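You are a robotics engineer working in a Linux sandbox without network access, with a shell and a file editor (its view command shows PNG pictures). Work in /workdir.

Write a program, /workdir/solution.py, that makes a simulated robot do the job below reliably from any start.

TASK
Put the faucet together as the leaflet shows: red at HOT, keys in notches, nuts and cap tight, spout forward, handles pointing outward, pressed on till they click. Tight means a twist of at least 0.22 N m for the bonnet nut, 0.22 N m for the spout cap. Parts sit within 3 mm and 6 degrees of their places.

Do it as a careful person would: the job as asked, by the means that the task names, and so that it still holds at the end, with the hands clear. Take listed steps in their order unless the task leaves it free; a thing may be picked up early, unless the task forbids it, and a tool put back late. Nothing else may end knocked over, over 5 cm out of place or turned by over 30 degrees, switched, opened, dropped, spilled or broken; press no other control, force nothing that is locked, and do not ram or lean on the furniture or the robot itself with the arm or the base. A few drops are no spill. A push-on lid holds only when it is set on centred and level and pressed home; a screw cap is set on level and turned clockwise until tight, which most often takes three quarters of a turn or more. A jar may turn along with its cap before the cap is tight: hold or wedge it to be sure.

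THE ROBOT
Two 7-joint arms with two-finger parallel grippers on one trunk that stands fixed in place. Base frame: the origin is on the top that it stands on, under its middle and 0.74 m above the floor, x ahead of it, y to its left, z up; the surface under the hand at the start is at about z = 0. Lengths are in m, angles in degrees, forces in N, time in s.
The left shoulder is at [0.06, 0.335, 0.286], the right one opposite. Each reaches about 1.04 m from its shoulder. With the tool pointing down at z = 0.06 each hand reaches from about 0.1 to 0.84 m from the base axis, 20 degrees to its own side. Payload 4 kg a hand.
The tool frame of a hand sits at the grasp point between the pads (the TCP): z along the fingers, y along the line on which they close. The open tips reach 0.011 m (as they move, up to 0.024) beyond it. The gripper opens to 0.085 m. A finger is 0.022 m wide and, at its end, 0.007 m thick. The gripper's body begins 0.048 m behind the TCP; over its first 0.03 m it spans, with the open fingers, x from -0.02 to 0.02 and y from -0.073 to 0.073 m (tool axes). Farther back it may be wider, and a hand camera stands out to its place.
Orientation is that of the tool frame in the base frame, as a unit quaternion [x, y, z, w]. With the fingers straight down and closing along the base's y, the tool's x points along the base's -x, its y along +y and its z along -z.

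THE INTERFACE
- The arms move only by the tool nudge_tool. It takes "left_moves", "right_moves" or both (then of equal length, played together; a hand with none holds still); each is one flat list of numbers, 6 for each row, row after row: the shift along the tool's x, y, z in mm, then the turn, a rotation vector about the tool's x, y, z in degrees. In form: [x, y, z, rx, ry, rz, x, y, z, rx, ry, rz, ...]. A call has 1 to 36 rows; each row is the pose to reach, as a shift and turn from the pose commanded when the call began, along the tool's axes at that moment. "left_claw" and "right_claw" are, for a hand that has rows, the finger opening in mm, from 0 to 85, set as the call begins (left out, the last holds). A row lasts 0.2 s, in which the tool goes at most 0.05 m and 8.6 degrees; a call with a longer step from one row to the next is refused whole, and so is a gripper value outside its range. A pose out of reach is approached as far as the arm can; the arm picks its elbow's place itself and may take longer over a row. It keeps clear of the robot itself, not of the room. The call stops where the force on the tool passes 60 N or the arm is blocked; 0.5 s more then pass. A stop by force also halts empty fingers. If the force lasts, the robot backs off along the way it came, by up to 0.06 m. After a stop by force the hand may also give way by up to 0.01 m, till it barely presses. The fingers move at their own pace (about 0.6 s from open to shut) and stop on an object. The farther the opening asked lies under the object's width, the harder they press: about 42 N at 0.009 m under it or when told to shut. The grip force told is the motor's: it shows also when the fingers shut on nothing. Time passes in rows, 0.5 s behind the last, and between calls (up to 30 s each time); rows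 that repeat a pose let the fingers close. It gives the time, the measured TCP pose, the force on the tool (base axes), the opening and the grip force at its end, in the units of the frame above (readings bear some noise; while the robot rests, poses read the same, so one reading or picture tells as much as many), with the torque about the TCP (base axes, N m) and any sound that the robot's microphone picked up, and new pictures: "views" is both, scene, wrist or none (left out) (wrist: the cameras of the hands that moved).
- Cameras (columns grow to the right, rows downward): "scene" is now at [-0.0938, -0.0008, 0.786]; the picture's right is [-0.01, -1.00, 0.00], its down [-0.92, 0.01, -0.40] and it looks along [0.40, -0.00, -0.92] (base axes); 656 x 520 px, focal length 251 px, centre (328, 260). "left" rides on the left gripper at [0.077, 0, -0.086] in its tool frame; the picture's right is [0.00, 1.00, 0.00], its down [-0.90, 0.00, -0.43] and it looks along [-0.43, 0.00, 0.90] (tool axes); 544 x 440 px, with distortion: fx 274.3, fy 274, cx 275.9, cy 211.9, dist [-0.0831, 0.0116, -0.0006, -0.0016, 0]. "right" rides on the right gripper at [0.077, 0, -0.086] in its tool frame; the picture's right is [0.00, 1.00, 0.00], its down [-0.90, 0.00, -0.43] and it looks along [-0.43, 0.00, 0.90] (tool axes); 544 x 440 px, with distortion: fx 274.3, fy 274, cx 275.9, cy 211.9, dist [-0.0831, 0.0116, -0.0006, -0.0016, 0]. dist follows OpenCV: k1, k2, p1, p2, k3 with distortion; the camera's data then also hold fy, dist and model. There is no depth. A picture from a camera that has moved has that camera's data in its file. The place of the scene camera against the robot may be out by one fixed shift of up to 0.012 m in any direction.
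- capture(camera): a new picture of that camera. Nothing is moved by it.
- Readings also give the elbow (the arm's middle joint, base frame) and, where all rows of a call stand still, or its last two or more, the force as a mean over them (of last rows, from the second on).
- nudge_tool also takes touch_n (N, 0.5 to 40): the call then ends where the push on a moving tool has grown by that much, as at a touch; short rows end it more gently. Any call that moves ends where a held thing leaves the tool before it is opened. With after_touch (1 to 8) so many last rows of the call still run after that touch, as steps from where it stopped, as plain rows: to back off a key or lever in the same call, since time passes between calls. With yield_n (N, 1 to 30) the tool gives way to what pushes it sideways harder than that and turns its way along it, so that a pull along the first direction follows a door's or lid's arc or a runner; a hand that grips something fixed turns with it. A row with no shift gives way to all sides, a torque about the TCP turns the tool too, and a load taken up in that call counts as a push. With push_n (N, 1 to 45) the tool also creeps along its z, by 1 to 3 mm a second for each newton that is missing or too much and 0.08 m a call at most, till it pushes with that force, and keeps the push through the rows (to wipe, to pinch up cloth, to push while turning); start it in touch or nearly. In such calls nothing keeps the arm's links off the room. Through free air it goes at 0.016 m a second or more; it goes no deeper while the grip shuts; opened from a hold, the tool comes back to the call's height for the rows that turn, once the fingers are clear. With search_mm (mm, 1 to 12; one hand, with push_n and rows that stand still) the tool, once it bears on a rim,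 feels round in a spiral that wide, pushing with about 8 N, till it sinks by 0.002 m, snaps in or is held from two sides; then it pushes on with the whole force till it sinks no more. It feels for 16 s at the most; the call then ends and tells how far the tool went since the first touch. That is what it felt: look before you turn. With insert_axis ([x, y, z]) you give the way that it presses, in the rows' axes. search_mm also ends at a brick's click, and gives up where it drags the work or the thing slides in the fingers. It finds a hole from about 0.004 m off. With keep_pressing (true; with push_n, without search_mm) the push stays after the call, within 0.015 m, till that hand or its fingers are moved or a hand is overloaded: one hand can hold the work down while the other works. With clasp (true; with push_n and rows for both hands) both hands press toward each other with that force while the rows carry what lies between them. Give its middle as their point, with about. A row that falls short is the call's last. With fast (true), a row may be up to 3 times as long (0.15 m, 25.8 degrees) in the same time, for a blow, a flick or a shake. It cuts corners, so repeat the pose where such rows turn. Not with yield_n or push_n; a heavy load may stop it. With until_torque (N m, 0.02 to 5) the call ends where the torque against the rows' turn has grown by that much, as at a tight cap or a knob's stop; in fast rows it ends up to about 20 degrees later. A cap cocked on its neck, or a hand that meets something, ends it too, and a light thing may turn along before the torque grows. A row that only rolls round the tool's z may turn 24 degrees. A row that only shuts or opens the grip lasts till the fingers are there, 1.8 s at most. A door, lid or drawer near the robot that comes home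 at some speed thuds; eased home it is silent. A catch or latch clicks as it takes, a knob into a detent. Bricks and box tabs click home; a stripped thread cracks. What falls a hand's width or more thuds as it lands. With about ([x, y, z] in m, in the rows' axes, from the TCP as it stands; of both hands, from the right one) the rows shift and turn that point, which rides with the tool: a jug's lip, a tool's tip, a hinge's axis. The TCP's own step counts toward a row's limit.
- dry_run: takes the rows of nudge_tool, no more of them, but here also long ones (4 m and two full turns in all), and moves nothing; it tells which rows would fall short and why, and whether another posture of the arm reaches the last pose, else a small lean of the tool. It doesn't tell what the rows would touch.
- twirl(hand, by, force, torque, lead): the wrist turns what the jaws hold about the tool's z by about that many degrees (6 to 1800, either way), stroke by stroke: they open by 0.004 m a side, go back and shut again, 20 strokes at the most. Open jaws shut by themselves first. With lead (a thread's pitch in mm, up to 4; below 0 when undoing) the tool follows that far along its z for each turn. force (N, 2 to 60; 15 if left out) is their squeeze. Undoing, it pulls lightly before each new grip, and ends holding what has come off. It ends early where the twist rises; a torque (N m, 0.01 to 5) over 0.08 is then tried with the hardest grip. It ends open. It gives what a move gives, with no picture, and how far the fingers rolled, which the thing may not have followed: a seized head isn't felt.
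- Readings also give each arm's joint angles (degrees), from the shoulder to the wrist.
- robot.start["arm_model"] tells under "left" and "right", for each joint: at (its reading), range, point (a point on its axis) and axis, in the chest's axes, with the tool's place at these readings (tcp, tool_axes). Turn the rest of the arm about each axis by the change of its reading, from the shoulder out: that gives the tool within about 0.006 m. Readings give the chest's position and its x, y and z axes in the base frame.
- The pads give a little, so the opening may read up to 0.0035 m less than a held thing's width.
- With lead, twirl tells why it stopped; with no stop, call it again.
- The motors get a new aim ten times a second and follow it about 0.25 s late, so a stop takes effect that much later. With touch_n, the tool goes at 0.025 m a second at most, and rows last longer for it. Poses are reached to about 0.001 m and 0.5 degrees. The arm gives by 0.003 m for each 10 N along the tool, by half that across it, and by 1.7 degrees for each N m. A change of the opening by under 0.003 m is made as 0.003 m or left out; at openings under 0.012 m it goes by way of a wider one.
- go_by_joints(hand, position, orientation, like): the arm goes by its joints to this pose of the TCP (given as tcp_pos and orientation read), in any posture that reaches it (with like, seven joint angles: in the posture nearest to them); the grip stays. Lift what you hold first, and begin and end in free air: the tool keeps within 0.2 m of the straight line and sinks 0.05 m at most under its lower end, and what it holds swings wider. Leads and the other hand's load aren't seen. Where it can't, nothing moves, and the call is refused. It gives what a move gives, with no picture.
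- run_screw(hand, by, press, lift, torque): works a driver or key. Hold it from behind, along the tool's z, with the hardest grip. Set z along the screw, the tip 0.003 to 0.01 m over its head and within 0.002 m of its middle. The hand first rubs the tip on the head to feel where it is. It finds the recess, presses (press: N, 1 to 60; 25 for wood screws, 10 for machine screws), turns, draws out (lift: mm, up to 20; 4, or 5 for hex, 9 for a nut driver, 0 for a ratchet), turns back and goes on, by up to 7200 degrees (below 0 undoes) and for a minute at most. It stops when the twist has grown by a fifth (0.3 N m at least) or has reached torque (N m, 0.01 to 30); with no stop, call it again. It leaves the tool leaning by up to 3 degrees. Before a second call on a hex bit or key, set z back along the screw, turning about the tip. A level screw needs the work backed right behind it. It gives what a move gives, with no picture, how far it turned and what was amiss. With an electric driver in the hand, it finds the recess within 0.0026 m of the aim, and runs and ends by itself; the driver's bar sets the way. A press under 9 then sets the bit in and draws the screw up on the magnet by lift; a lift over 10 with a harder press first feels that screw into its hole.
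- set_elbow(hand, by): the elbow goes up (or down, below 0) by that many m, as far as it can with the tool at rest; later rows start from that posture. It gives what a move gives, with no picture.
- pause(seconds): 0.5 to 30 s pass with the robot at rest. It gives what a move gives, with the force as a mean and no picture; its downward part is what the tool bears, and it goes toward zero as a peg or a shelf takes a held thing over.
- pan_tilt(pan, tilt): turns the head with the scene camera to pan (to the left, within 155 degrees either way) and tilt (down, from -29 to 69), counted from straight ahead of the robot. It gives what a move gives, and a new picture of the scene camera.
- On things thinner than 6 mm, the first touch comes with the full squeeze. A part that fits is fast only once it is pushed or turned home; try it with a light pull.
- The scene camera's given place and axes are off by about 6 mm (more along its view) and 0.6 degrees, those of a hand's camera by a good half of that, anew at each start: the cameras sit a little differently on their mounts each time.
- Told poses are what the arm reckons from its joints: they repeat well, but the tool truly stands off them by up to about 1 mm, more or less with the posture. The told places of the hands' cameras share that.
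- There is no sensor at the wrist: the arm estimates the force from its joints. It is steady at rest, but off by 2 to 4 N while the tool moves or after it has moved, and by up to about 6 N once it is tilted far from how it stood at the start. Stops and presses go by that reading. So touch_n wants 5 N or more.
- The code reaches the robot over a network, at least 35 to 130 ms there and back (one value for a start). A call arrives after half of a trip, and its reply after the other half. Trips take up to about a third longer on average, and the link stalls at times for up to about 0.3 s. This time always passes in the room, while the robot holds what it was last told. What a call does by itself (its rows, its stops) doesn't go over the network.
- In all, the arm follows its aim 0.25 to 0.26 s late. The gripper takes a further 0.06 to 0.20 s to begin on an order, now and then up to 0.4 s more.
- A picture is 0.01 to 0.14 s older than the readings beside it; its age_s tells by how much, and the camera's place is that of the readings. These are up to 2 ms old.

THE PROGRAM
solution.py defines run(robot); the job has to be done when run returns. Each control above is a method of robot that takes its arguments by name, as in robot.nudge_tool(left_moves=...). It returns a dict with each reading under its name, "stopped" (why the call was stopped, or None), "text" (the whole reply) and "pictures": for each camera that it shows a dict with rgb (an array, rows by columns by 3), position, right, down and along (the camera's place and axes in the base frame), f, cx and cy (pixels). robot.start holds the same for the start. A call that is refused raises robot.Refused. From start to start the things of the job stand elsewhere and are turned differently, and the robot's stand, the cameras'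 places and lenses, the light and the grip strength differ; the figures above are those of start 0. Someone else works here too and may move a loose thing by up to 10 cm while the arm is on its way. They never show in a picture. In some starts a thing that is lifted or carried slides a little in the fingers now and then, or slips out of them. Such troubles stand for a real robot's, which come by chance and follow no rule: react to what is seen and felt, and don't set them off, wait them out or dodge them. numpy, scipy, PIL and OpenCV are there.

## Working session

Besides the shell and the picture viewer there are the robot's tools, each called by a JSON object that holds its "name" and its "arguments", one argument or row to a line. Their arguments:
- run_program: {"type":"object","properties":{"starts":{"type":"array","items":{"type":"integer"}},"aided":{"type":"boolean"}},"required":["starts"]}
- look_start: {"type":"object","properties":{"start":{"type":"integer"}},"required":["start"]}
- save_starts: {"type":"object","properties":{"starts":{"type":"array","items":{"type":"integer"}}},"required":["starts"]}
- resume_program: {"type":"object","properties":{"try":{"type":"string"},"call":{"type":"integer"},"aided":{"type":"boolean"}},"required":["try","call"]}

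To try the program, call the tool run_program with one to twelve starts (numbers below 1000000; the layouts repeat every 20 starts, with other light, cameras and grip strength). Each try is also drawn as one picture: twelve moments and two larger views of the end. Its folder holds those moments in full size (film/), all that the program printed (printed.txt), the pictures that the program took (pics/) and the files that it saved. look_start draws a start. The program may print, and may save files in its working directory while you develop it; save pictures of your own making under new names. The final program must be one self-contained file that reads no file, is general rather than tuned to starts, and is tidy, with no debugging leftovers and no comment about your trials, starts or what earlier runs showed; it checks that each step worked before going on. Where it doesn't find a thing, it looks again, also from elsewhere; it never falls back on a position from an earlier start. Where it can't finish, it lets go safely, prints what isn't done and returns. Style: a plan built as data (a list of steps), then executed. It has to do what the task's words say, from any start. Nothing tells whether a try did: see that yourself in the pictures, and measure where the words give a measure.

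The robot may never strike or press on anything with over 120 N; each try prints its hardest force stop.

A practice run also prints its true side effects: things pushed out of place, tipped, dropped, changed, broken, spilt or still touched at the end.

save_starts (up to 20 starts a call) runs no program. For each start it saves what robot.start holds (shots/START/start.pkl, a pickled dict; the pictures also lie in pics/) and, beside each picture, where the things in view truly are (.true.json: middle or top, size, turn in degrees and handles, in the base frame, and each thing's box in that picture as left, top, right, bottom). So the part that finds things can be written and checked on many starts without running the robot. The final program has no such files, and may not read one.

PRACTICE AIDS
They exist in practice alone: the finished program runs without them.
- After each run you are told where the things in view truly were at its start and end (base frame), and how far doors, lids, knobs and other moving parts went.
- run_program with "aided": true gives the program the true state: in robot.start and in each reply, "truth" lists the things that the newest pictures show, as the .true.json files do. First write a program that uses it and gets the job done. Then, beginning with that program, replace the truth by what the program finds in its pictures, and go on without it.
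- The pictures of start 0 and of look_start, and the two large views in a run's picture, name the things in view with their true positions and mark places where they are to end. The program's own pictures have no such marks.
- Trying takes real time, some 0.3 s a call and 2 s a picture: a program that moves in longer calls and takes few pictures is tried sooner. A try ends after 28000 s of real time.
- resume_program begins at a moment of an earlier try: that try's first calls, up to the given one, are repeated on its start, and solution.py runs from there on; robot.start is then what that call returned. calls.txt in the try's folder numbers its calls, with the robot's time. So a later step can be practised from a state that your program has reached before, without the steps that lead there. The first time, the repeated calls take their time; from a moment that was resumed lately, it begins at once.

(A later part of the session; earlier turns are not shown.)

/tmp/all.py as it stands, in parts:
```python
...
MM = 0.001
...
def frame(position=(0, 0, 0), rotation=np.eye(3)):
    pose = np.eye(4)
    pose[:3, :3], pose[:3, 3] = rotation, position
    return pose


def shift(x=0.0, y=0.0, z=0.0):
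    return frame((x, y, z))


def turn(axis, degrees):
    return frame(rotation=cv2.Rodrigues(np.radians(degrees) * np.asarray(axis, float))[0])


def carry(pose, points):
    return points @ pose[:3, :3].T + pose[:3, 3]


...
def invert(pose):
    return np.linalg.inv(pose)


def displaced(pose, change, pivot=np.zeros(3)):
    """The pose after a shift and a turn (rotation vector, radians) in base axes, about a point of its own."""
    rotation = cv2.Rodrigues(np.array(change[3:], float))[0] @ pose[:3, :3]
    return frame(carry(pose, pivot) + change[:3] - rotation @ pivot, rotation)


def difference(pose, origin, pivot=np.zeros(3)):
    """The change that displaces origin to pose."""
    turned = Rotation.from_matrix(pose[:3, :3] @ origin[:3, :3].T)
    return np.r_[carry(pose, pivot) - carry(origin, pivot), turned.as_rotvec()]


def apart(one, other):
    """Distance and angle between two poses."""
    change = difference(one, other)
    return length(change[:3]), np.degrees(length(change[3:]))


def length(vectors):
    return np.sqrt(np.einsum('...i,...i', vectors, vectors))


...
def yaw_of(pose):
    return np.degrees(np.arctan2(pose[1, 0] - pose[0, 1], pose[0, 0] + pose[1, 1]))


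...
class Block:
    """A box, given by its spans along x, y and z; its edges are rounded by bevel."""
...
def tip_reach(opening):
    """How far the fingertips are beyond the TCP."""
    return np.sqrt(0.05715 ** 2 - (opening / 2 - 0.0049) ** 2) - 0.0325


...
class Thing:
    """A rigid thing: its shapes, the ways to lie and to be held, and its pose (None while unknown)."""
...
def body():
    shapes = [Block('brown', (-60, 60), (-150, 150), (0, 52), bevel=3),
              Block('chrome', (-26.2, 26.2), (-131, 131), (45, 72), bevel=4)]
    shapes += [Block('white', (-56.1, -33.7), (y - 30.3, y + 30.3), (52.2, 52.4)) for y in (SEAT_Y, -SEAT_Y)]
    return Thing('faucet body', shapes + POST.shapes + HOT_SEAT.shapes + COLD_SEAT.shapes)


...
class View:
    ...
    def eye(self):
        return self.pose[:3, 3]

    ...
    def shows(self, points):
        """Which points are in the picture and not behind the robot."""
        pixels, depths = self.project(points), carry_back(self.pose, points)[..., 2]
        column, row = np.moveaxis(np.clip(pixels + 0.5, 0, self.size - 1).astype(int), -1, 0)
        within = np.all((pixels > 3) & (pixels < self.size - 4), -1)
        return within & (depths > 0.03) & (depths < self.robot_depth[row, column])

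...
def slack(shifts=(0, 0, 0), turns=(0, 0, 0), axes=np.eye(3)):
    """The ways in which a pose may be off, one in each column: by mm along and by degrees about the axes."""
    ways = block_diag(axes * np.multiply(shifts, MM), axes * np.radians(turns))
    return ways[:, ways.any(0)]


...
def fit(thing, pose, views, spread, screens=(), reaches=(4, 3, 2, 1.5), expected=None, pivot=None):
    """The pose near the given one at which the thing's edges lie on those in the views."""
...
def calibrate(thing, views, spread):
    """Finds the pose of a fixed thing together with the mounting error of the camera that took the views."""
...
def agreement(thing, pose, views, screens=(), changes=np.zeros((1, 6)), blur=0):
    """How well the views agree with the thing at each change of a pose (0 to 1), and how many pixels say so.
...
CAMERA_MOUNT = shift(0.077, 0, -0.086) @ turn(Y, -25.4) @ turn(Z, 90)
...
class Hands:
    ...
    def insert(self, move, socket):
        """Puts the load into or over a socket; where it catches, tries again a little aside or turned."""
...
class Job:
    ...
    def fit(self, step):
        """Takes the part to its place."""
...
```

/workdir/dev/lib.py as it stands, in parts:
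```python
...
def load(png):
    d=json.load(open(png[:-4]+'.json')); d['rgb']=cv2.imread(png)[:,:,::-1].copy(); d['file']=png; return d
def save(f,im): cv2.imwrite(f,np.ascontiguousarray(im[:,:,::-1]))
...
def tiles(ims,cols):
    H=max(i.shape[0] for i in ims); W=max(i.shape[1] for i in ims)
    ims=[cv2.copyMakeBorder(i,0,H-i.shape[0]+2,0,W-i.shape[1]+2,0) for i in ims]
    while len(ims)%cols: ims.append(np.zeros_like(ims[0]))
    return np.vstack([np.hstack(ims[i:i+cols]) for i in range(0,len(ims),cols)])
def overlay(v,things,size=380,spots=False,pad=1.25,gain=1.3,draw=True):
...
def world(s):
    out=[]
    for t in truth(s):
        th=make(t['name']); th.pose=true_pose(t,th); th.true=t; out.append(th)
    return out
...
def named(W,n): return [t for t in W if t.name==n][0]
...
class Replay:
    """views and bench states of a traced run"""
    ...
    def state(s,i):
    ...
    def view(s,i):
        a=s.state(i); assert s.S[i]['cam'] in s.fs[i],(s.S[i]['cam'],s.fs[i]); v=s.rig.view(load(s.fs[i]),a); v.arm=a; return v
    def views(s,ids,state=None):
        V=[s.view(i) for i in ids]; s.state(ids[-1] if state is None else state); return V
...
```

```bash
cd /workdir; f() { cut -c1-150 runs/$1/trace.txt | sed 's/nudge_tool stopped in/ /' | awk "/$2/,/$3/" | grep -v "touch" | cut -c1-125; }; f 016_start12 "BLUE CART" "NUT TIGHT AT HOT" | grep -v "socket.* 0\.[5-9][0-9] err" | head -60; f 016_start12 "RED HANDLE" "BLUE HANDLE" | awk 'NR<26 || /SETB|inspect|move |confirm|closed/' | head -60
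```

```text
 210.6 #69 BLUE CARTRIDGE INTO COLD, KEY IN THE NOTCH [wall 506 cpu 91 rss 367]
 219.0 #73   inspect blue cartridge v23 v24 0.72 at [461.2  23.1   9.2] tilt 0  err[-0.8  2.1 -0.6] tilt 0/0 yaw 1.9
 219.0 #73   move right final cost 3.6 lean 0>0 open 34
 225.2 #76   confirm v25 0.83 err[-0.9  2.7 -0.6] tilt 0/0 yaw 1.9
 230.6 #79   closed 9.9/10.0
 243.7 #83   grip v26 0.63 z 117.4 moved [-0.7 -0.5 -0.2 -0.   0.3  0.2] err[ 0.3 -3.4 -0.4] tilt 0/0 yaw 1.1
 243.7 #83   socket [ 0.7 -0.4  0. ] 0.36 err[ 1.9 -0.7  1.9] tilt 0/0 yaw 1.1
 247.2 #85   lowered 24.6
 248.5 #87   grip v27 0.60 z 119.8 moved [-0.2 -0.2 -0.   0.  -0.1 -0.2] err[ 0.3 -3.9 -0.1] tilt 0/0 yaw 1.0
 248.5 #87 SETBACK the faucet body has moved
 254.8 #91   grip v28 0.63 z 29.6 moved [-0.1 -0.  -0.  -0.   0.2  0.1] err[ 3.6 -2.4 -0.3] tilt 0/1 yaw 1.6
 277.9 #102   found; missing [] 1 views
 285.2 #106   inspect blue cartridge v32 v33 0.73 at [ 559.  -179.8    0.2] tilt 0  err[ 2.  -2.8 -0.6] tilt 0/0 yaw 2.9
 285.2 #106   move right final cost 3.2 lean 0>0 open 34
 293.0 #109   confirm v34 0.83 err[ 3.2 -2.7 -0.6] tilt 0/0 yaw 2.9
 298.4 #112   closed 9.7/10.0
 305.0 #116   grip v35 0.58 z 117.5 moved [-0.1 -0.4 -0.2  0.   0.2  1.3] err[-0.2 -3.6 -0.3] tilt 0/1 yaw 2.2
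 305.0 #116   socket [ 0.7 -1.   0. ] 0.43 err[ 1.9 -1.3  1.9] tilt 0/0 yaw 1.1
 308.4 #118   lowered 24.3
 309.6 #120   grip v36 0.58 z 119.2 moved [-0.1 -0.1  0.1  0.  -0.1  0.4] err[-0.8 -3.6  0.3] tilt 0/0 yaw 1.8
 309.6 #120   socket [-0.5  1.3 -0. ] 0.40 err[0.7 1.  1.9] tilt 0/0 yaw 1.1
 313.1 #122   lowered 24.4
 314.4 #124   grip v37 0.59 z 119.2 moved [ 0.3 -0.1  0.   0.1  0.  -0.1] err[-0.5 -3.3 -0.6] tilt 0/0 yaw 2.2
 314.4 #124   socket [ 0.6 -1.1  0. ] 0.45 err[ 1.9 -1.4  1.9] tilt 0/0 yaw 1.1
 317.8 #126   lowered 22.2
 319.1 #128   grip v38 0.59 z 119.3 moved [-0.3  0.  -0.  -0.  -0.  -0. ] err[ 0.2 -4.  -0.6] tilt 0/0 yaw 2.2
 319.1 #128   socket [-0.4  1.3 -0. ] 0.40 err[0.8 1.  1.9] tilt 0/0 yaw 1.1
 322.4 #130   lowered 24.5
 323.6 #132   grip v39 0.59 z 119.5 moved [ 0.3 -0.2  0.   0.  -0.  -0.1] err[ 0.1 -4.  -0.3] tilt 1/1 yaw 2.2
 323.6 #132   socket [ 0.3 -0.  -0. ] 0.40 err[ 1.5 -0.3  1.9] tilt 0/0 yaw 1.1
 327.1 #134   lowered 21.7
 328.3 #136   grip v40 0.58 z 119.6 moved [-0.3 -0.1 -0.  -0.   0.   0. ] err[ 0.3 -4.1 -0.3] tilt 0/0 yaw 2.2
 328.3 #136   socket [-0.2  1.4 -0. ] 0.40 err[1.  1.1 1.8] tilt 0/0 yaw 1.1
 331.6 #138   lowered 24.4
 332.9 #140   grip v41 0.58 z 119.0 moved [-0.2 -0.  -0.   0.   0.   0. ] err[-0.1 -4.4  0.1] tilt 1/0 yaw 1.8
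 332.9 #140   socket [-0.4  1.2 -0. ] 0.40 err[0.8 0.9 1.9] tilt 0/0 yaw 1.1
 336.4 #142   lowered 24.6
 337.6 #144   grip v42 0.57 z 119.2 moved [ 0.2 -0.1  0.   0.  -0.   0.1] err[-0.7 -3.7 -0.7] tilt 0/0 yaw 2.2
 337.6 #144   socket [-0.4  0.5 -0. ] 0.39 err[0.8 0.2 1.9] tilt 0/0 yaw 1.1
 341.0 #146   lowered 24.5
 342.2 #148   grip v43 0.58 z 119.5 moved [-0.1  0.5  0.  -0.  -0.   0.1] err[-0.1 -4.3 -0.4] tilt 0/0 yaw 2.1
 342.2 #148   socket [-0.3  1.  -0. ] 0.39 err[1.  0.7 1.9] tilt 0/0 yaw 1.1
 345.7 #150   lowered 22.2
 346.9 #152   grip v44 0.59 z 119.4 moved [ 0.3 -0.1  0.  -0.   0.  -0.2] err[-0.  -3.5 -0.4] tilt 0/0 yaw 2.2
 346.9 #152   socket [ 0.5 -1.2  0. ] 0.45 err[ 1.8 -1.5  1.9] tilt 0/0 yaw 1.1
 350.3 #154   lowered 24.1
 351.6 #156   grip v45 0.60 z 119.5 moved [ 0.1 -0.  -0.   0.   0.1  0. ] err[-0.5 -4.  -0.3] tilt 0/0 yaw 1.7
 351.6 #156   socket [-0.4  1.3 -0. ] 0.40 err[0.8 1.  1.9] tilt 0/0 yaw 1.1
 355.1 #158   lowered 21.6
 356.4 #160   grip v46 0.59 z 119.7 moved [-0.2  0.2  0.  -0.  -0.1  0. ] err[ 0.  -4.5 -0.1] tilt 0/0 yaw 2.2
 356.4 #160   socket [ 0.7 -0.7  0. ] 0.39 err[ 2.  -1.   1.9] tilt 0/0 yaw 1.1
 359.8 #162   lowered 24.4
 361.0 #164   grip v47 0.58 z 119.3 moved [-0.2 -0.3 -0.   0.  -0.1  0.1] err[ 0.3 -3.7 -0.5] tilt 1/0 yaw 2.1
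 361.0 #164   socket [-0.1  0.7 -0. ] 0.39 err[1.1 0.5 1.9] tilt 0/0 yaw 1.1
 364.4 #166   lowered 24.5
 365.6 #167 SETBACK the blue cartridge does not go on
 371.0 #171   grip v48 0.62 z 29.8 moved [ 0.1 -0.3 -0.  -0.   0.2  0.3] err[ 2.5 -3.2 -1.1] tilt 0/0 yaw 1.1
 393.0 #182   found; missing [] 1 views
 400.4 #186   inspect blue cartridge v52 v53 0.72 at [ 559.6 -179.6    0.4] tilt 0  err[ 2.6 -2.6 -0.4] tilt 0/0 yaw 3.1
 400.4 #186   move right final cost 3.2 lean 0>0 open 34
1203.2 #479 RED HANDLE CLICKED ON AT HOT, OUTWARD [wall 2393 cpu 166 rss 367]
1216.6 #485   inspect red handle v126 v127 0.64 at [443.4 189.4   8.8] tilt 0  err[ 0.8 -0.5  0.1] tilt 0/0 yaw -0.2
1216.6 #485   move right final cost 3.2 lean 0>0 open 37
1240.9 #491   confirm v128 0.69 err[ 1.8 -0.3  0.1] tilt 0/0 yaw 1.1
1246.4 #494   closed 12.8/12.7
1254.1 #498   grip v129 0.50 z 154.5 moved [-1.4  0.  -0.5  0.  -0.4 -0.4] err[ 0.  -2.4  0.6] tilt 1/0 yaw 1.0
1254.1 #498   socket [-0.7  0.1  0. ] 0.66 err[ 0.5 -0.2  1.9] tilt 0/0 yaw 1.1
1257.7 #501   grip v130 0.53 z 132.8 moved [-0.3 -0.3 -0.1 -0.  -0.2  0. ] err[-0.2 -3.3  0.6] tilt 1/1 yaw 1.2
1257.7 #501   lowered 16.5
1259.5 #503   grip v131 0.46 z 155.4 moved [-0.  -0.2 -0.1  0.  -0.   0.1] err[-0.3 -2.8  0.4] tilt 1/0 yaw 1.0
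1259.5 #503   socket [-1.2 -0.  -0. ] 0.57 err[ 0.  -0.3  1.9] tilt 0/0 yaw 1.1
1262.9 #506   grip v132 0.53 z 134.6 moved [-0.1  0.1 -0.2  0.  -0.2 -0. ] err[-0.4 -3.3  0.8] tilt 0/0 yaw 1.1
1262.9 #506   lowered 18.3
1264.7 #508   grip v133 0.51 z 156.5 moved [ 0.4 -0.2  0.2  0.   0.2  0. ] err[-0.3 -2.5  0.9] tilt 0/0 yaw 1.1
1264.7 #508   socket [-0.8 -0.  -0. ] 0.66 err[ 0.4 -0.3  1.9] tilt 0/0 yaw 1.1
1268.2 #511   grip v134 0.54 z 134.1 moved [ 0.   0.6  0.2  0.   0.2 -0.1] err[ 0.4 -3.   0.3] tilt 0/1 yaw 1.2
1268.2 #511   lowered 17.8
1270.1 #513   grip v135 0.50 z 156.2 moved [-0.2 -0.3 -0.1 -0.  -0.1  0.1] err[ 0.  -3.2  0.4] tilt 0/1 yaw 1.1
1270.1 #513   socket [ 0.  0. -0.] 0.79 err[ 1.2 -0.2  1.9] tilt 0/0 yaw 1.1
1273.5 #516   grip v136 0.53 z 132.6 moved [-0.2  0.2  0.1 -0.   0.   0.1] err[ 0.6 -3.3  0.8] tilt 0/1 yaw 1.0
1273.5 #516   lowered 16.3
1275.3 #518   grip v137 0.46 z 156.5 moved [ 0.2 -0.2 -0.1  0.  -0.  -0. ] err[-0.1 -2.8  0.8] tilt 0/1 yaw 1.0
1275.3 #518   socket [-1.   0.1  0. ] 0.59 err[ 0.2 -0.2  1.9] tilt 0/0 yaw 1.1
1278.5 #521   grip v138 0.51 z 134.2 moved [ 0.3 -0.1 -0.  -0.  -0.1 -0. ] err[-0.2 -2.5  0.4] tilt 0/1 yaw 1.1
1278.5 #521   lowered 17.9
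1324.5 #562 SETBACK the red handle does not go on
1368.4 #584   inspect red handle v159 v160 0.62 at [ 231.2 -138.5   -0.4] tilt 0  err[ 1.4 -0.9 -0.2] tilt 0/0 yaw -2.7
1368.4 #584   move left final cost 3.2 lean 0>0 open 37
1386.5 #588   confirm v161 0.76 err[ 1.4 -0.7 -0.1] tilt 0/0 yaw -2.4
1391.9 #591   closed 12.8/12.7
1412.9 #605   inspect red handle v164 v165 0.66 at [ 400.9 -108.8  114.2] tilt 0  err[ 1.8 -1.1 -0.6] tilt 0/0 yaw -1.9
1417.6 #608   confirm v166 0.68 err[ 1.7 -0.9 -0.6] tilt 0/0 yaw -1.7
```

```bash
cd /workdir; cat > /tmp/t24.py <<'E'
import sys; sys.path.insert(0,'/workdir/dev')
from lib import *
R=Replay('016_start12'); b=R.b
for i in range(14): print(i,R.S[i]['cam'],R.S[i]['n'],end=' | ')
ids=[i for i in range(10) if R.S[i]['cam']=='right'][:4]
V=R.views(ids,12); a=R.arms['right']; b.body.pose=b.body_poses[a]
print(difference(a.camera.error,np.eye(4))*[1e3,1e3,1e3,57,57,57],[round(float(agreement(b.body,b.body.pose,[v])[0][0]),2) for v in V])
print(b.body_poses[a][:3,3],yaw_of(b.body_poses[a]),b.body_poses[R.arms['left']][:3,3],yaw_of(b.body_poses[R.arms['left']]))
save('/tmp/o.png',tiles([overlay(v,b.body,700,pad=1.05) for v in V],2))
E
python3 /tmp/t24.py
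```

```text
0 scene 3 | 1 right 5 | 2 right 7 | 3 right 9 | 4 right 11 | 5 left 15 | 6 left 17 | 7 left 19 | 8 left 21 | 9 left 23 | 10 left 25 | 11 left 27 | 12 left 29 | 13 left 31 | [ 1.15  0.29 -6.98  0.05  0.69 -1.07] [0.75, 0.8, 0.82, 0.78]
[ 0.4  -0.21  0.  ] 1.1338926289719578 [ 0.4  -0.21 -0.  ] -0.24637628198210262
```

View /tmp/o.png

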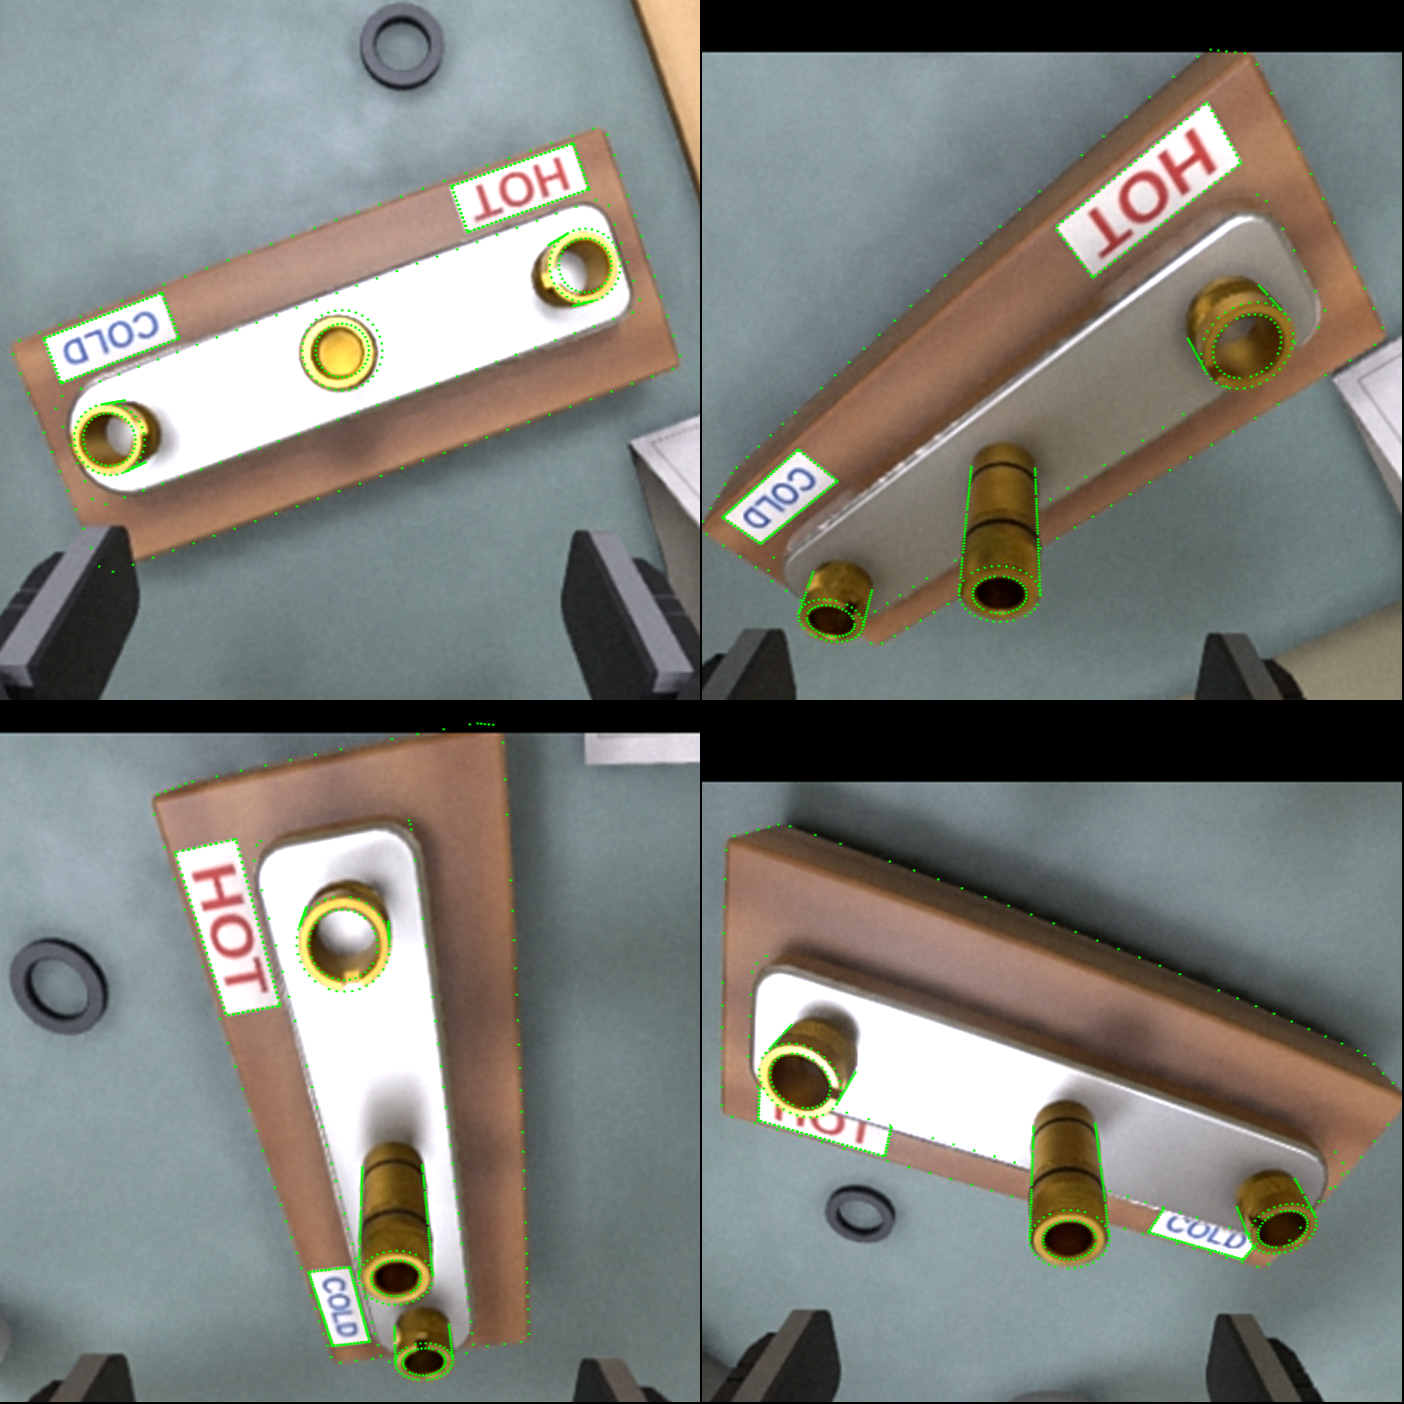

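```bash
cd /workdir; cat > /tmp/t25.py <<'E'
import sys; sys.path.insert(0,'/workdir/dev')
from lib import *
for run in sorted(glob.glob('runs/01[3456]_start*/views.pkl')):
    try: R=Replay(run.split('/')[1])
    except Exception as e: continue
    if len(R.S)<12: continue
    s=int(run.split('start')[1].split('/')[0]); b=R.b; T=named(world(s%20),'faucet body').pose
    for name in ('right','left'):
        ids=[i for i in range(11) if R.S[i]['cam']==name][:4]
        V=R.views(ids,11); a=R.arms[name]; b.body.pose=b.body_poses[a]
        def rep(tag):
            d=difference(b.body.pose,T)*[1e3,1e3,1e3,57,57,57]
            print(s,name,tag,'cam',difference(a.camera.error,np.eye(4))*[1e3,1e3,1e3,57,57,57],'body',d[[0,1,2,5]],[round(float(agreement(b.body,b.body.pose,[v])[0][0]),2) for v in V])
        rep('run ')
        was=b.body.pose
        calibrate(b.body,V,slack((12, 12, 1), (0.1, 0.1, 1.5)))
        if apart(was,b.body.pose)[0]>.0005 or apart(was,b.body.pose)[1]>.15: rep('again')
        b.body.pose=T; a.camera.error=np.eye(4)
        calibrate(b.body,V,slack((12, 12, 1), (0.1, 0.1, 1.5)))
        if apart(was,b.body.pose)[0]>.0005 or apart(was,b.body.pose)[1]>.15: rep('true')
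E
python3 /tmp/t25.py
```

```text
2 right run  cam [-4.46  4.85  4.12 -0.12  0.42 -0.26] body [ 0.73 -0.28  0.87  0.61] [0.81, 0.83, 0.78, 0.81]
2 left run  cam [ 0.88  4.6   5.21 -0.3  -0.05 -0.21] body [ 0.05 -0.19 -0.62  0.06] [0.85, 0.81, 0.84, 0.79]
5 right run  cam [ 1.09 -1.07 -1.58 -0.05  0.34 -0.09] body [ 0.3  -0.21 -0.59  0.22] [0.79, 0.81, 0.79, 0.77]
5 left run  cam [-2.73  0.83 -3.4  -0.21  0.15  0.13] body [-0.08 -0.18 -0.51 -0.14] [0.82, 0.8, 0.81, 0.82]
10 right run  cam [ 1.93  3.45  0.59 -0.31 -0.24  0.16] body [-0.4  -0.18 -0.5  -0.13] [0.8, 0.82, 0.83, 0.79]
10 left run  cam [-0.84 -2.52  6.74 -0.09  0.14  0.28] body [ 0.78 -1.12 -1.69 -0.35] [0.84, 0.78, 0.84, 0.8]
11 right run  cam [ 0.27  2.64 -4.62 -0.25  0.73 -0.43] body [0.27 0.06 0.1  0.63] [0.78, 0.8, 0.79, 0.78]
11 left run  cam [ 0.08  0.18  1.45 -0.3  -0.02  0.21] body [ 0.36 -0.05 -0.35  0.14] [0.84, 0.78, 0.84, 0.82]
6 right run  cam [-0.39  0.19  0.99  0.28  0.09  0.15] body [-0.18  1.58 -1.46 -0.2 ] [0.76, 0.8, 0.81, 0.84]
6 left run  cam [-1.79  3.88 -0.69  0.09 -0.05 -0.01] body [-0.11  2.25 -0.88 -0.02] [0.82, 0.77, 0.77, 0.79]
0 right run  cam [-1.41 -0.04 -4.09  0.28  0.49 -0.44] body [-0.03  0.6  -0.14  0.66] [0.77, 0.81, 0.81, 0.8]
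0 left run  cam [ 4.98 -0.44 -3.93 -0.15 -0.49  0.29] body [-1.15  1.52 -0.16 -0.43] [0.81, 0.81, 0.83, 0.84]
1 right run  cam [-2.81  2.08  5.6  -0.11  0.32 -0.04] body [ 0.6  -0.15 -0.51  0.25] [0.78, 0.83, 0.84, 0.79]
1 left run  cam [-1.04 -1.42  2.44 -0.24  0.14 -0.09] body [ 0.37 -0.69 -0.8  -0.15] [0.81, 0.77, 0.84, 0.8]
0 right run  cam [-1.55  1.16 -4.22  0.44  0.48 -0.41] body [0.11 0.44 0.29 0.65] [0.77, 0.81, 0.81, 0.8]
0 left run  cam [ 4.85 -0.15 -4.   -0.11 -0.41  0.11] body [-1.39  1.73 -0.01 -0.24] [0.81, 0.8, 0.82, 0.84]
12 right run  cam [ 1.15  0.29 -6.98  0.05  0.69 -1.07] body [ 1.24 -0.47  1.87  1.13] [0.75, 0.8, 0.82, 0.78]
12 left run  cam [-0.85  0.62  4.85 -0.11  0.24  0.13] body [ 0.24 -0.57 -0.21 -0.25] [0.83, 0.77, 0.84, 0.78]
14 right run  cam [-0.97 -0.13  0.63  0.09  0.33 -0.29] body [0.47 0.28 0.01 0.14] [0.77, 0.82, 0.84, 0.76]
14 left run  cam [ 1.85  0.93  4.54  0.02 -0.08  0.18] body [ 0.01  0.16  0.65 -0.43] [0.79, 0.82, 0.8, 0.78]
16 right run  cam [ 1.55  0.94 -0.61 -0.03  0.01 -0.17] body [-0.33 -0.31 -0.11 -0.05] [0.77, 0.8, 0.78, 0.79]
16 left run  cam [-0.6   1.34 -5.3  -0.07  0.48  0.31] body [ 0.61  0.43  1.53 -0.14] [0.78, 0.8, 0.75, 0.78]
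3 right run  cam [ 0.37  3.4  -2.1  -0.13  0.25 -0.08] body [ 0.12  0.62 -1.66 -0.22] [0.76, 0.81, 0.82, 0.79]
3 left run  cam [ 2.74 -2.77  3.13 -0.09  0.18 -0.02] body [ 0.96  0.   -1.12 -0.08] [0.81, 0.78, 0.85, 0.81]
4 right run  cam [ 0.54  0.68 -8.7   0.03  0.27 -0.16] body [ 0.48 -0.53 -0.25 -0.11] [0.82, 0.78, 0.82, 0.76]
4 left run  cam [ 0.11 -2.18  7.82 -0.06 -0.17  0.07] body [ 0.67 -0.12 -0.58 -0.12] [0.85, 0.79, 0.83, 0.79]
6 right run  cam [-0.39  0.27  1.07  0.31  0.1   0.07] body [-0.36  1.43 -1.54 -0.12] [0.76, 0.79, 0.81, 0.82]
6 left run  cam [-1.39  3.15 -0.11  0.1  -0.09  0.05] body [-0.04  1.88 -1.81 -0.1 ] [0.82, 0.78, 0.78, 0.83]
9 right run  cam [-3.97 -1.89 -3.29 -0.04  0.24  0.24] body [-0.66 -0.27 -0.38 -0.1 ] [0.75, 0.82, 0.83, 0.79]
9 left run  cam [ 5.37  1.36 -4.64 -0.12 -0.43  0.51] body [-0.03  0.68  0.51 -0.9 ] [0.77, 0.81, 0.81, 0.83]
9 left again cam [ 5.38  1.22 -4.72 -0.17 -0.45  0.62] body [ 0.06  0.76  0.6  -1.01] [0.77, 0.8, 0.81, 0.83]
9 left true cam [ 5.09 -0.21 -4.31 -0.3  -0.32  0.24] body [-0.28  0.63 -0.17 -0.63] [0.78, 0.81, 0.81, 0.84]
```

```bash
cd /workdir; cat > /tmp/t26.py <<'E'
import sys; sys.path.insert(0,'/workdir/dev')
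from lib import *
ims=[]
for run,name in (('016_start16','right'),('016_start14','right'),('016_start12','right')):
    R=Replay(run); b=R.b
    ids=[i for i in range(11) if R.S[i]['cam']==name][:1]
    v=R.view(ids[0]); a=v.arm; tool=a.tool; op=a.opening; R.state(11)
    print(op, tip_reach(op), difference(invert(tool)@v.told,CAMERA_MOUNT)*[1e3,1e3,1e3,57,57,57])
    for s in (-1,1):
        t=Thing('f',[Block('dark',(-11,11),sorted((s*op/2/MM,s*(op/2/MM+7))),(tip_reach(op)/MM-37.5,tip_reach(op)/MM))]); t.pose=tool
        ims.append(overlay(v,t,480,pad=1.2,gain=2))
save('/tmp/o.png',tiles(ims[::2]+ims[1::2],3))
E
python3 /tmp/t26.py
```

```text
0.0852 0.010451513360998123 [ 0.01 -0.09  0.07 -0.07 -0.1  -0.01]
0.0853 0.010407575088788229 [-0.63 -0.09 -0.01 -0.02 -0.18  0.03]
0.0851 0.010495348585631913 [-0.76  0.1  -0.24  0.04  0.09  0.04]
```

View /tmp/o.png

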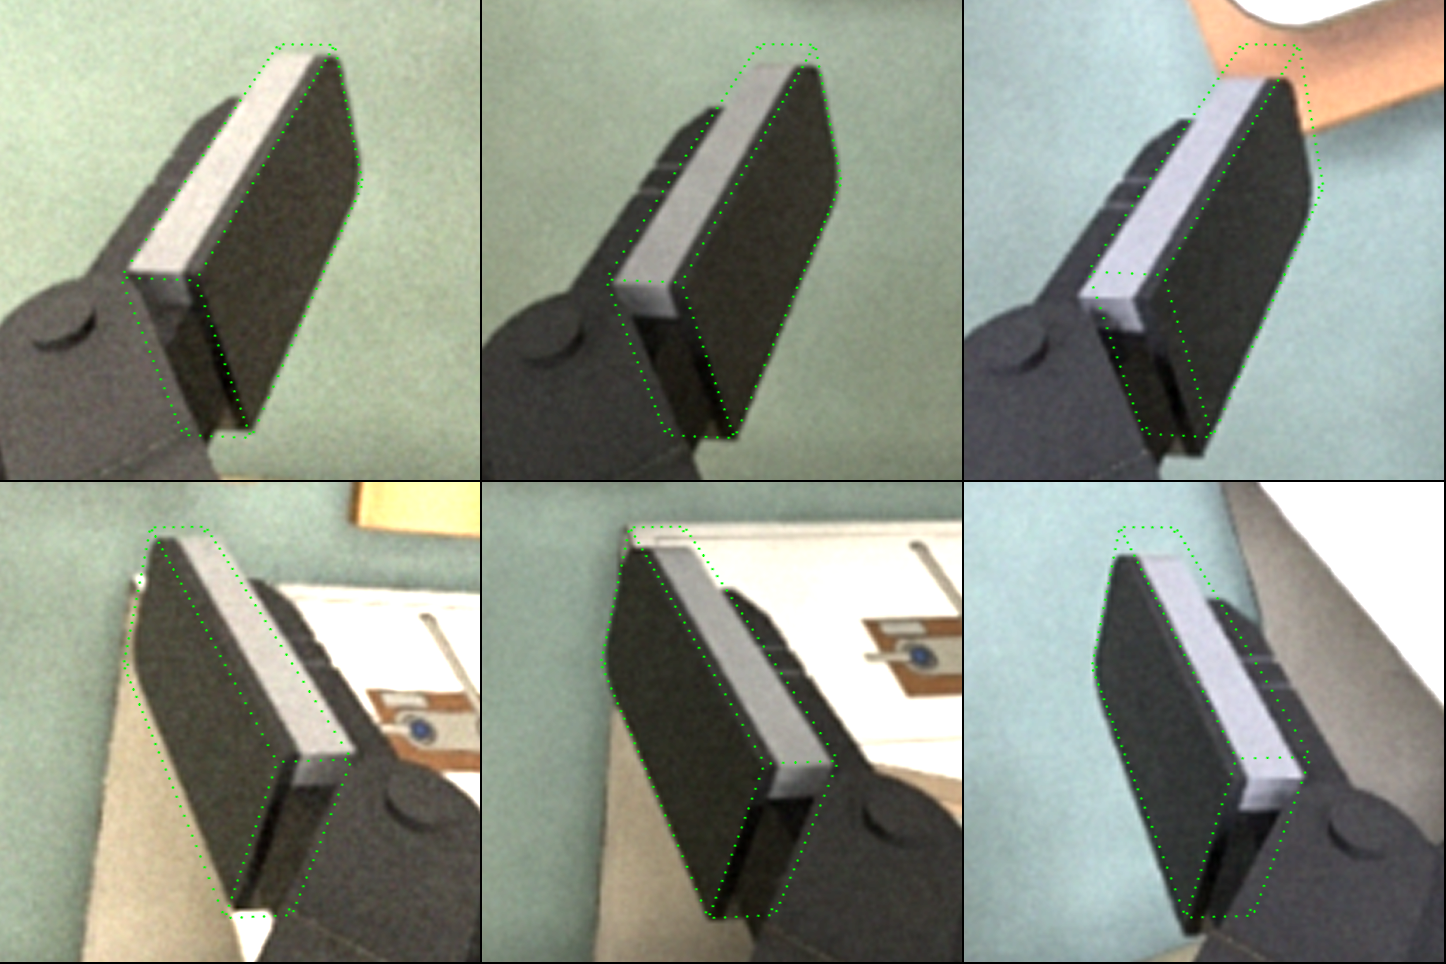

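```bash
cd /workdir; cat > /tmp/t27.py <<'E'
import sys; sys.path.insert(0,'/workdir/dev')
from lib import *
for run in ('016_start16','016_start14','016_start12','016_start4'):
    R=Replay(run)
    for name in ('left','right'):
        D=[];O=[]
        for i,S in enumerate(R.S):
            if S['cam']==name:
                d=json.load(open(R.fs[i][:-4]+'.json')); told=frame(d['position'],Rotation.from_matrix(np.array([d['right'],d['down'],d['along']]).T).as_matrix())
                tool=S['arms'][name=='right'][0]; D.append(difference(invert(tool)@told,CAMERA_MOUNT)*[1e3,1e3,1e3,57,57,57]); O.append(S['arms'][name=='right'][2])
        D=np.array(D); O=np.array(O); print(run,name,len(D),D.mean(0),D.std(0),np.abs(D-np.median(D,0)).max(0),O[O>.08].mean()*1e3,O[O>.08].std()*1e3)
print(d)
for s in range(6):
    st=pickle.load(open(f'shots/{s}/start.pkl','rb'))
    for name in ('left','right'):
        d=st['pictures'][name]; told=frame(d['position'],Rotation.from_matrix(np.array([d['right'],d['down'],d['along']]).T).as_matrix())
        tool=frame(st[name+'_tcp_pos'],Rotation.from_quat(st[name+'_orientation']).as_matrix()); print(s,name,difference(invert(tool)@told,CAMERA_MOUNT)*[1e3,1e3,1e3,57,57,57])
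E
python3 /tmp/t27.py
```

```text
016_start16 left 200 [-0.2  -0.06  0.18 -0.   -0.08  0.08] [0.46 0.46 0.22 0.06 0.05 0.05] [1.05 1.07 0.56 0.15 0.14 0.26] 85.14285714285712 0.13997084244475216
016_start16 right 20 [-0.16  0.12  0.14  0.   -0.08  0.08] [0.31 0.22 0.16 0.05 0.04 0.05] [0.63 0.4  0.33 0.1  0.11 0.09] 84.94545454545454 0.19241827716833268
016_start14 left 35 [-0.31 -0.06  0.26  0.01 -0.1   0.06] [0.4  0.53 0.2  0.05 0.04 0.06] [0.85 1.02 0.43 0.11 0.12 0.15] 85.30000000000003 2.7755575615628914e-14
016_start14 right 81 [-0.23 -0.01  0.15 -0.01 -0.08  0.05] [0.3  0.23 0.21 0.06 0.06 0.05] [0.85 0.61 0.73 0.17 0.33 0.13] 85.23181818181818 0.17158714625615357
016_start12 left 26 [-0.36  0.06  0.38  0.01 -0.06  0.03] [0.68 0.58 0.28 0.08 0.09 0.05] [1.33 0.99 0.57 0.23 0.18 0.12] 84.93999999999998 0.19595917942265306
016_start12 right 164 [-0.26  0.13  0.29  0.04 -0.08  0.05] [0.34 0.3  0.23 0.08 0.09 0.04] [0.95 0.8  0.79 0.24 0.19 0.15] 85.0103448275862 0.16680533272341727
016_start4 left 26 [-0.19 -0.18  0.37  0.   -0.1   0.02] [0.52 0.59 0.2  0.06 0.06 0.07] [1.   1.33 0.4  0.12 0.17 0.32] 84.97999999999999 0.1833030277982325
016_start4 right 75 [-0.25  0.12  0.25 -0.02 -0.07  0.03] [0.27 0.31 0.2  0.05 0.06 0.04] [0.79 0.77 0.49 0.13 0.13 0.1 ] 85.05151515151516 0.1305494498699266
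{'position': [0.4158, -0.273, 0.3103], 'right': [0.5081, -0.8613, 0.001], 'down': [-0.7779, -0.4583, 0.4298], 'along': [-0.3698, -0.2191, -0.9029], 'f': 274.3, 'cx': 275.9, 'cy': 211.9, 'fy': 274.0, 'dist': [-0.0831, 0.0116, -0.0006, -0.0016, 0], 'model': 'radial', 'age_s': 0.092}
0 left [0.2  0.37 0.   0.   0.05 0.03]
0 right [ 0.03 -0.15  0.05 -0.05  0.05 -0.01]
1 left [-0.8  -0.12  0.5  -0.05 -0.17  0.05]
1 right [-0.6   0.02  0.4   0.02 -0.12  0.07]
2 left [-0.4   0.05 -0.1   0.05 -0.04 -0.09]
2 right [-0.67  0.25  0.05  0.09 -0.02 -0.03]
3 left [-0.97  0.47  0.45  0.04 -0.08  0.11]
3 right [-0.6   0.1   0.4  -0.02 -0.11  0.08]
4 left [-1.   -0.2   0.3  -0.07 -0.12  0.02]
4 right [-0.4   0.    0.1   0.   -0.12  0.08]
5 left [ 0.43  0.49  0.44  0.03 -0.12  0.02]
5 right [ 0.    0.7   0.3   0.07 -0.2   0.05]
```

```bash
cd /workdir; cat > /tmp/t28.py <<'E'
import sys; sys.path.insert(0,'/workdir/dev')
from lib import *
from scipy.optimize import least_squares
K=np.array([1e3,1e3,1e3,57.3,57.3,57.3]); out={}
for run in ('016_start12','016_start14','016_start4','016_start9','016_start6','016_start16'):
    R=Replay(run); b=R.b; s=int(run.split('start')[1]); T=named(world(s%20),'faucet body').pose
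    for name in ('left','right'):
        rows=[]; last=None
        for i,S in enumerate(R.S):
            if S['cam']!=name: continue
            v=R.view(i); a=v.arm; tool=a.tool; J=a.joints.copy(); op=a.opening
            if last is not None and apart(last,tool)[0]<.02: continue
            screens=[p for p in b.parts if p.pose is not None]
            if a.load: continue
            R.state(len(R.S)-1); P=b.body_poses[a]
            if not v.shows(carry(P,np.array([[-.045,.1,.05],[-.045,-.1,.05],[0,0,.14]]))).all() or length(v.eye-P[:3,3])>.45: continue
            R.state(i); 
            R.state(len(R.S)-1); cam=a.camera.error; R.state(i); a.camera.error=cam
            last=tool
            p=fit(b.body,P,[v],slack((5,5,5),(2,2,2)),screens,(5,4,3,2,1.5,1.5,1.5))
            sc=agreement(b.body,p,[v],screens)[0][0]
            if sc>.72: rows.append((v.told,tool,T@invert(p)@v.pose,J,i))
        out[run,name]=rows; print(run,name,len(rows),flush=True)
pickle.dump(out,open('/tmp/pnp.pkl','wb'))
E
python3 /tmp/t28.py
cat > /tmp/t29.py <<'E'
import sys; sys.path.insert(0,'/workdir/dev')
from lib import *
from scipy.optimize import least_squares
out=pickle.load(open('/tmp/pnp.pkl','rb'))
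M=shift(0.077, 0, -0.086) @ turn(Y, -25.48) @ turn(Z, 90)
piv=np.array([0,0,.25])
for k,rows in out.items():
    if len(rows)<6: continue
    def a(r): return r[0]
    def b(r): return r[1]@M
    def c(r): return frame(r[1][:3,3],(r[0]@invert(M))[:3,:3])@M
    for nm,f in (('told',a),('tool',b),('mix ',c)):
        def res(x): return np.concatenate([(difference(f(r)@displaced(np.eye(4),x[:6]),r[2],piv)+np.r_[x[6:9],0,0,0])*[1e3,1e3,1e3,57*4,57*4,57*4] for r in rows]+[x[6:9]*1e3])
        o=least_squares(res,np.zeros(9),x_scale=1e-3); r=o.fun[:-3].reshape(-1,6)/[1,1,1,4,4,4]
        print(k,len(rows),nm,'cam',o.x[:6]*[1e3,1e3,1e3,57,57,57],'off',o.x[6:]*1e3,'rms',np.sqrt((r**2).mean(0)))
E
python3 /tmp/t29.py
```

```text
016_start12 left 5
016_start12 right 20
016_start14 left 6
016_start14 right 18
016_start4 left 7
016_start4 right 18
016_start9 left 7
016_start9 right 15
016_start6 left 23
016_start6 right 7
016_start16 left 25
016_start16 right 5
('016_start12', 'right') 20 told cam [ 2.98 -0.84 -5.95  0.05  0.19 -0.07] off [-0.5   0.35  0.18] rms [0.63 0.64 0.85 0.21 0.32 0.1 ]
('016_start12', 'right') 20 tool cam [ 3.04 -0.58 -5.81  0.07  0.16 -0.04] off [-0.53  0.3  -0.09] rms [0.6  0.63 0.82 0.22 0.36 0.11]
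('016_start12', 'right') 20 mix  cam [ 2.87 -0.68 -5.71  0.05  0.19 -0.07] off [-0.3   0.29  0.03] rms [0.6  0.61 0.81 0.21 0.32 0.1 ]
('016_start14', 'left') 6 told cam [ 0.97  1.12  5.11  0.14  0.18 -0.16] off [ 0.01 -0.15 -0.02] rms [0.16 0.13 0.11 0.13 0.18 0.05]
('016_start14', 'left') 6 tool cam [ 0.98  1.36  5.32  0.14  0.16 -0.09] off [ 0.66 -0.05 -0.21] rms [0.23 0.17 0.19 0.13 0.16 0.06]
('016_start14', 'left') 6 mix  cam [ 0.89  1.38  5.27  0.14  0.18 -0.16] off [ 0.6  -0.06 -0.27] rms [0.27 0.11 0.18 0.13 0.18 0.05]
('016_start14', 'right') 18 told cam [-1.25  0.62  0.76  0.27  0.34 -0.16] off [-0.24 -0.11  0.4 ] rms [0.26 0.25 0.5  0.18 0.29 0.06]
('016_start14', 'right') 18 tool cam [-1.41  0.76  0.88  0.26  0.36 -0.1 ] off [ 0.16 -0.04  0.26] rms [0.26 0.3  0.5  0.19 0.31 0.07]
('016_start14', 'right') 18 mix  cam [-1.36  0.81  0.86  0.27  0.34 -0.16] off [ 0.04 -0.02  0.22] rms [0.22 0.27 0.49 0.18 0.29 0.06]
('016_start4', 'left') 7 told cam [-0.27 -1.94  7.75 -0.08 -0.09 -0.02] off [0.1  0.27 0.11] rms [0.65 0.21 0.48 0.1  0.11 0.13]
('016_start4', 'left') 7 tool cam [-0.39 -1.85  7.88 -0.09 -0.11 -0.02] off [ 0.81  0.14 -0.16] rms [0.85 0.15 0.4  0.11 0.12 0.08]
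('016_start4', 'left') 7 mix  cam [-0.47 -1.88  7.9  -0.08 -0.09 -0.02] off [ 0.72  0.07 -0.12] rms [0.79 0.17 0.38 0.1  0.11 0.13]
('016_start4', 'right') 18 told cam [ 0.08  1.28 -8.63  0.16  0.34 -0.15] off [0.38 0.41 0.67] rms [0.87 0.49 0.73 0.24 0.21 0.27]
('016_start4', 'right') 18 tool cam [ 0.1   1.5  -8.47  0.17  0.33 -0.13] off [0.72 0.48 0.51] rms [0.87 0.5  0.76 0.26 0.22 0.26]
('016_start4', 'right') 18 mix  cam [ 0.03  1.49 -8.53  0.16  0.34 -0.15] off [0.69 0.38 0.46] rms [0.89 0.5  0.74 0.24 0.21 0.27]
('016_start9', 'left') 7 told cam [ 2.81  2.68 -4.5   0.21  0.17 -0.19] off [ 0.05  0.   -0.34] rms [0.22 0.3  0.31 0.31 0.31 0.09]
('016_start9', 'left') 7 tool cam [ 2.82  2.72 -4.24  0.24  0.12 -0.14] off [-0.4  -0.63 -0.42] rms [0.29 0.39 0.31 0.3  0.32 0.09]
('016_start9', 'left') 7 mix  cam [ 2.68  2.66 -4.24  0.21  0.17 -0.19] off [-0.38 -0.59 -0.44] rms [0.32 0.35 0.3  0.31 0.31 0.09]
('016_start9', 'right') 15 told cam [-4.28 -1.01 -3.43  0.12  0.33  0.16] off [0.24 0.34 0.38] rms [0.31 0.15 0.36 0.09 0.25 0.07]
('016_start9', 'right') 15 tool cam [-4.26 -0.91 -3.34  0.1   0.3   0.21] off [-0.1   0.06  0.18] rms [0.3  0.21 0.32 0.11 0.26 0.07]
('016_start9', 'right') 15 mix  cam [-4.37 -0.87 -3.24  0.12  0.33  0.16] off [0.01 0.09 0.29] rms [0.3  0.17 0.33 0.09 0.25 0.07]
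('016_start6', 'left') 23 told cam [-1.92  4.57 -1.17  0.21 -0.02 -0.01] off [ 0.1  -1.84  0.76] rms [0.33 0.31 0.43 0.22 0.21 0.06]
('016_start6', 'left') 23 tool cam [-2.02  4.68 -1.15  0.15 -0.01  0.03] off [ 0.05 -0.65  0.4 ] rms [0.31 0.24 0.25 0.18 0.19 0.07]
('016_start6', 'left') 23 mix  cam [-1.97  4.88 -1.18  0.21 -0.02 -0.01] off [ 0.21 -0.9   0.37] rms [0.29 0.24 0.26 0.22 0.21 0.06]
('016_start6', 'right') 7 told cam [-0.81  1.    0.17  0.36  0.23  0.  ] off [ 0.15 -1.13  0.71] rms [0.45 0.32 0.25 0.22 0.26 0.02]
('016_start6', 'right') 7 tool cam [-0.81  1.37  0.53  0.42  0.22  0.04] off [ 0.13 -0.38  0.5 ] rms [0.37 0.22 0.3  0.19 0.24 0.07]
('016_start6', 'right') 7 mix  cam [-0.88  1.07  0.52  0.36  0.23  0.  ] off [ 0.27 -0.65  0.56] rms [0.36 0.22 0.29 0.22 0.26 0.02]
('016_start16', 'left') 25 told cam [-0.47 -0.04 -4.32 -0.2   0.52  0.07] off [-0.27 -0.45  0.02] rms [0.32 0.4  0.77 0.27 0.14 0.1 ]
('016_start16', 'left') 25 tool cam [-0.46  0.1  -4.13 -0.22  0.47  0.15] off [-0.42  0.14 -0.04] rms [0.33 0.41 0.76 0.26 0.14 0.11]
('016_start16', 'left') 25 mix  cam [-0.61  0.21 -4.23 -0.2   0.52  0.07] off [-0.37  0.1  -0.15] rms [0.3  0.41 0.76 0.27 0.14 0.1 ]
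```

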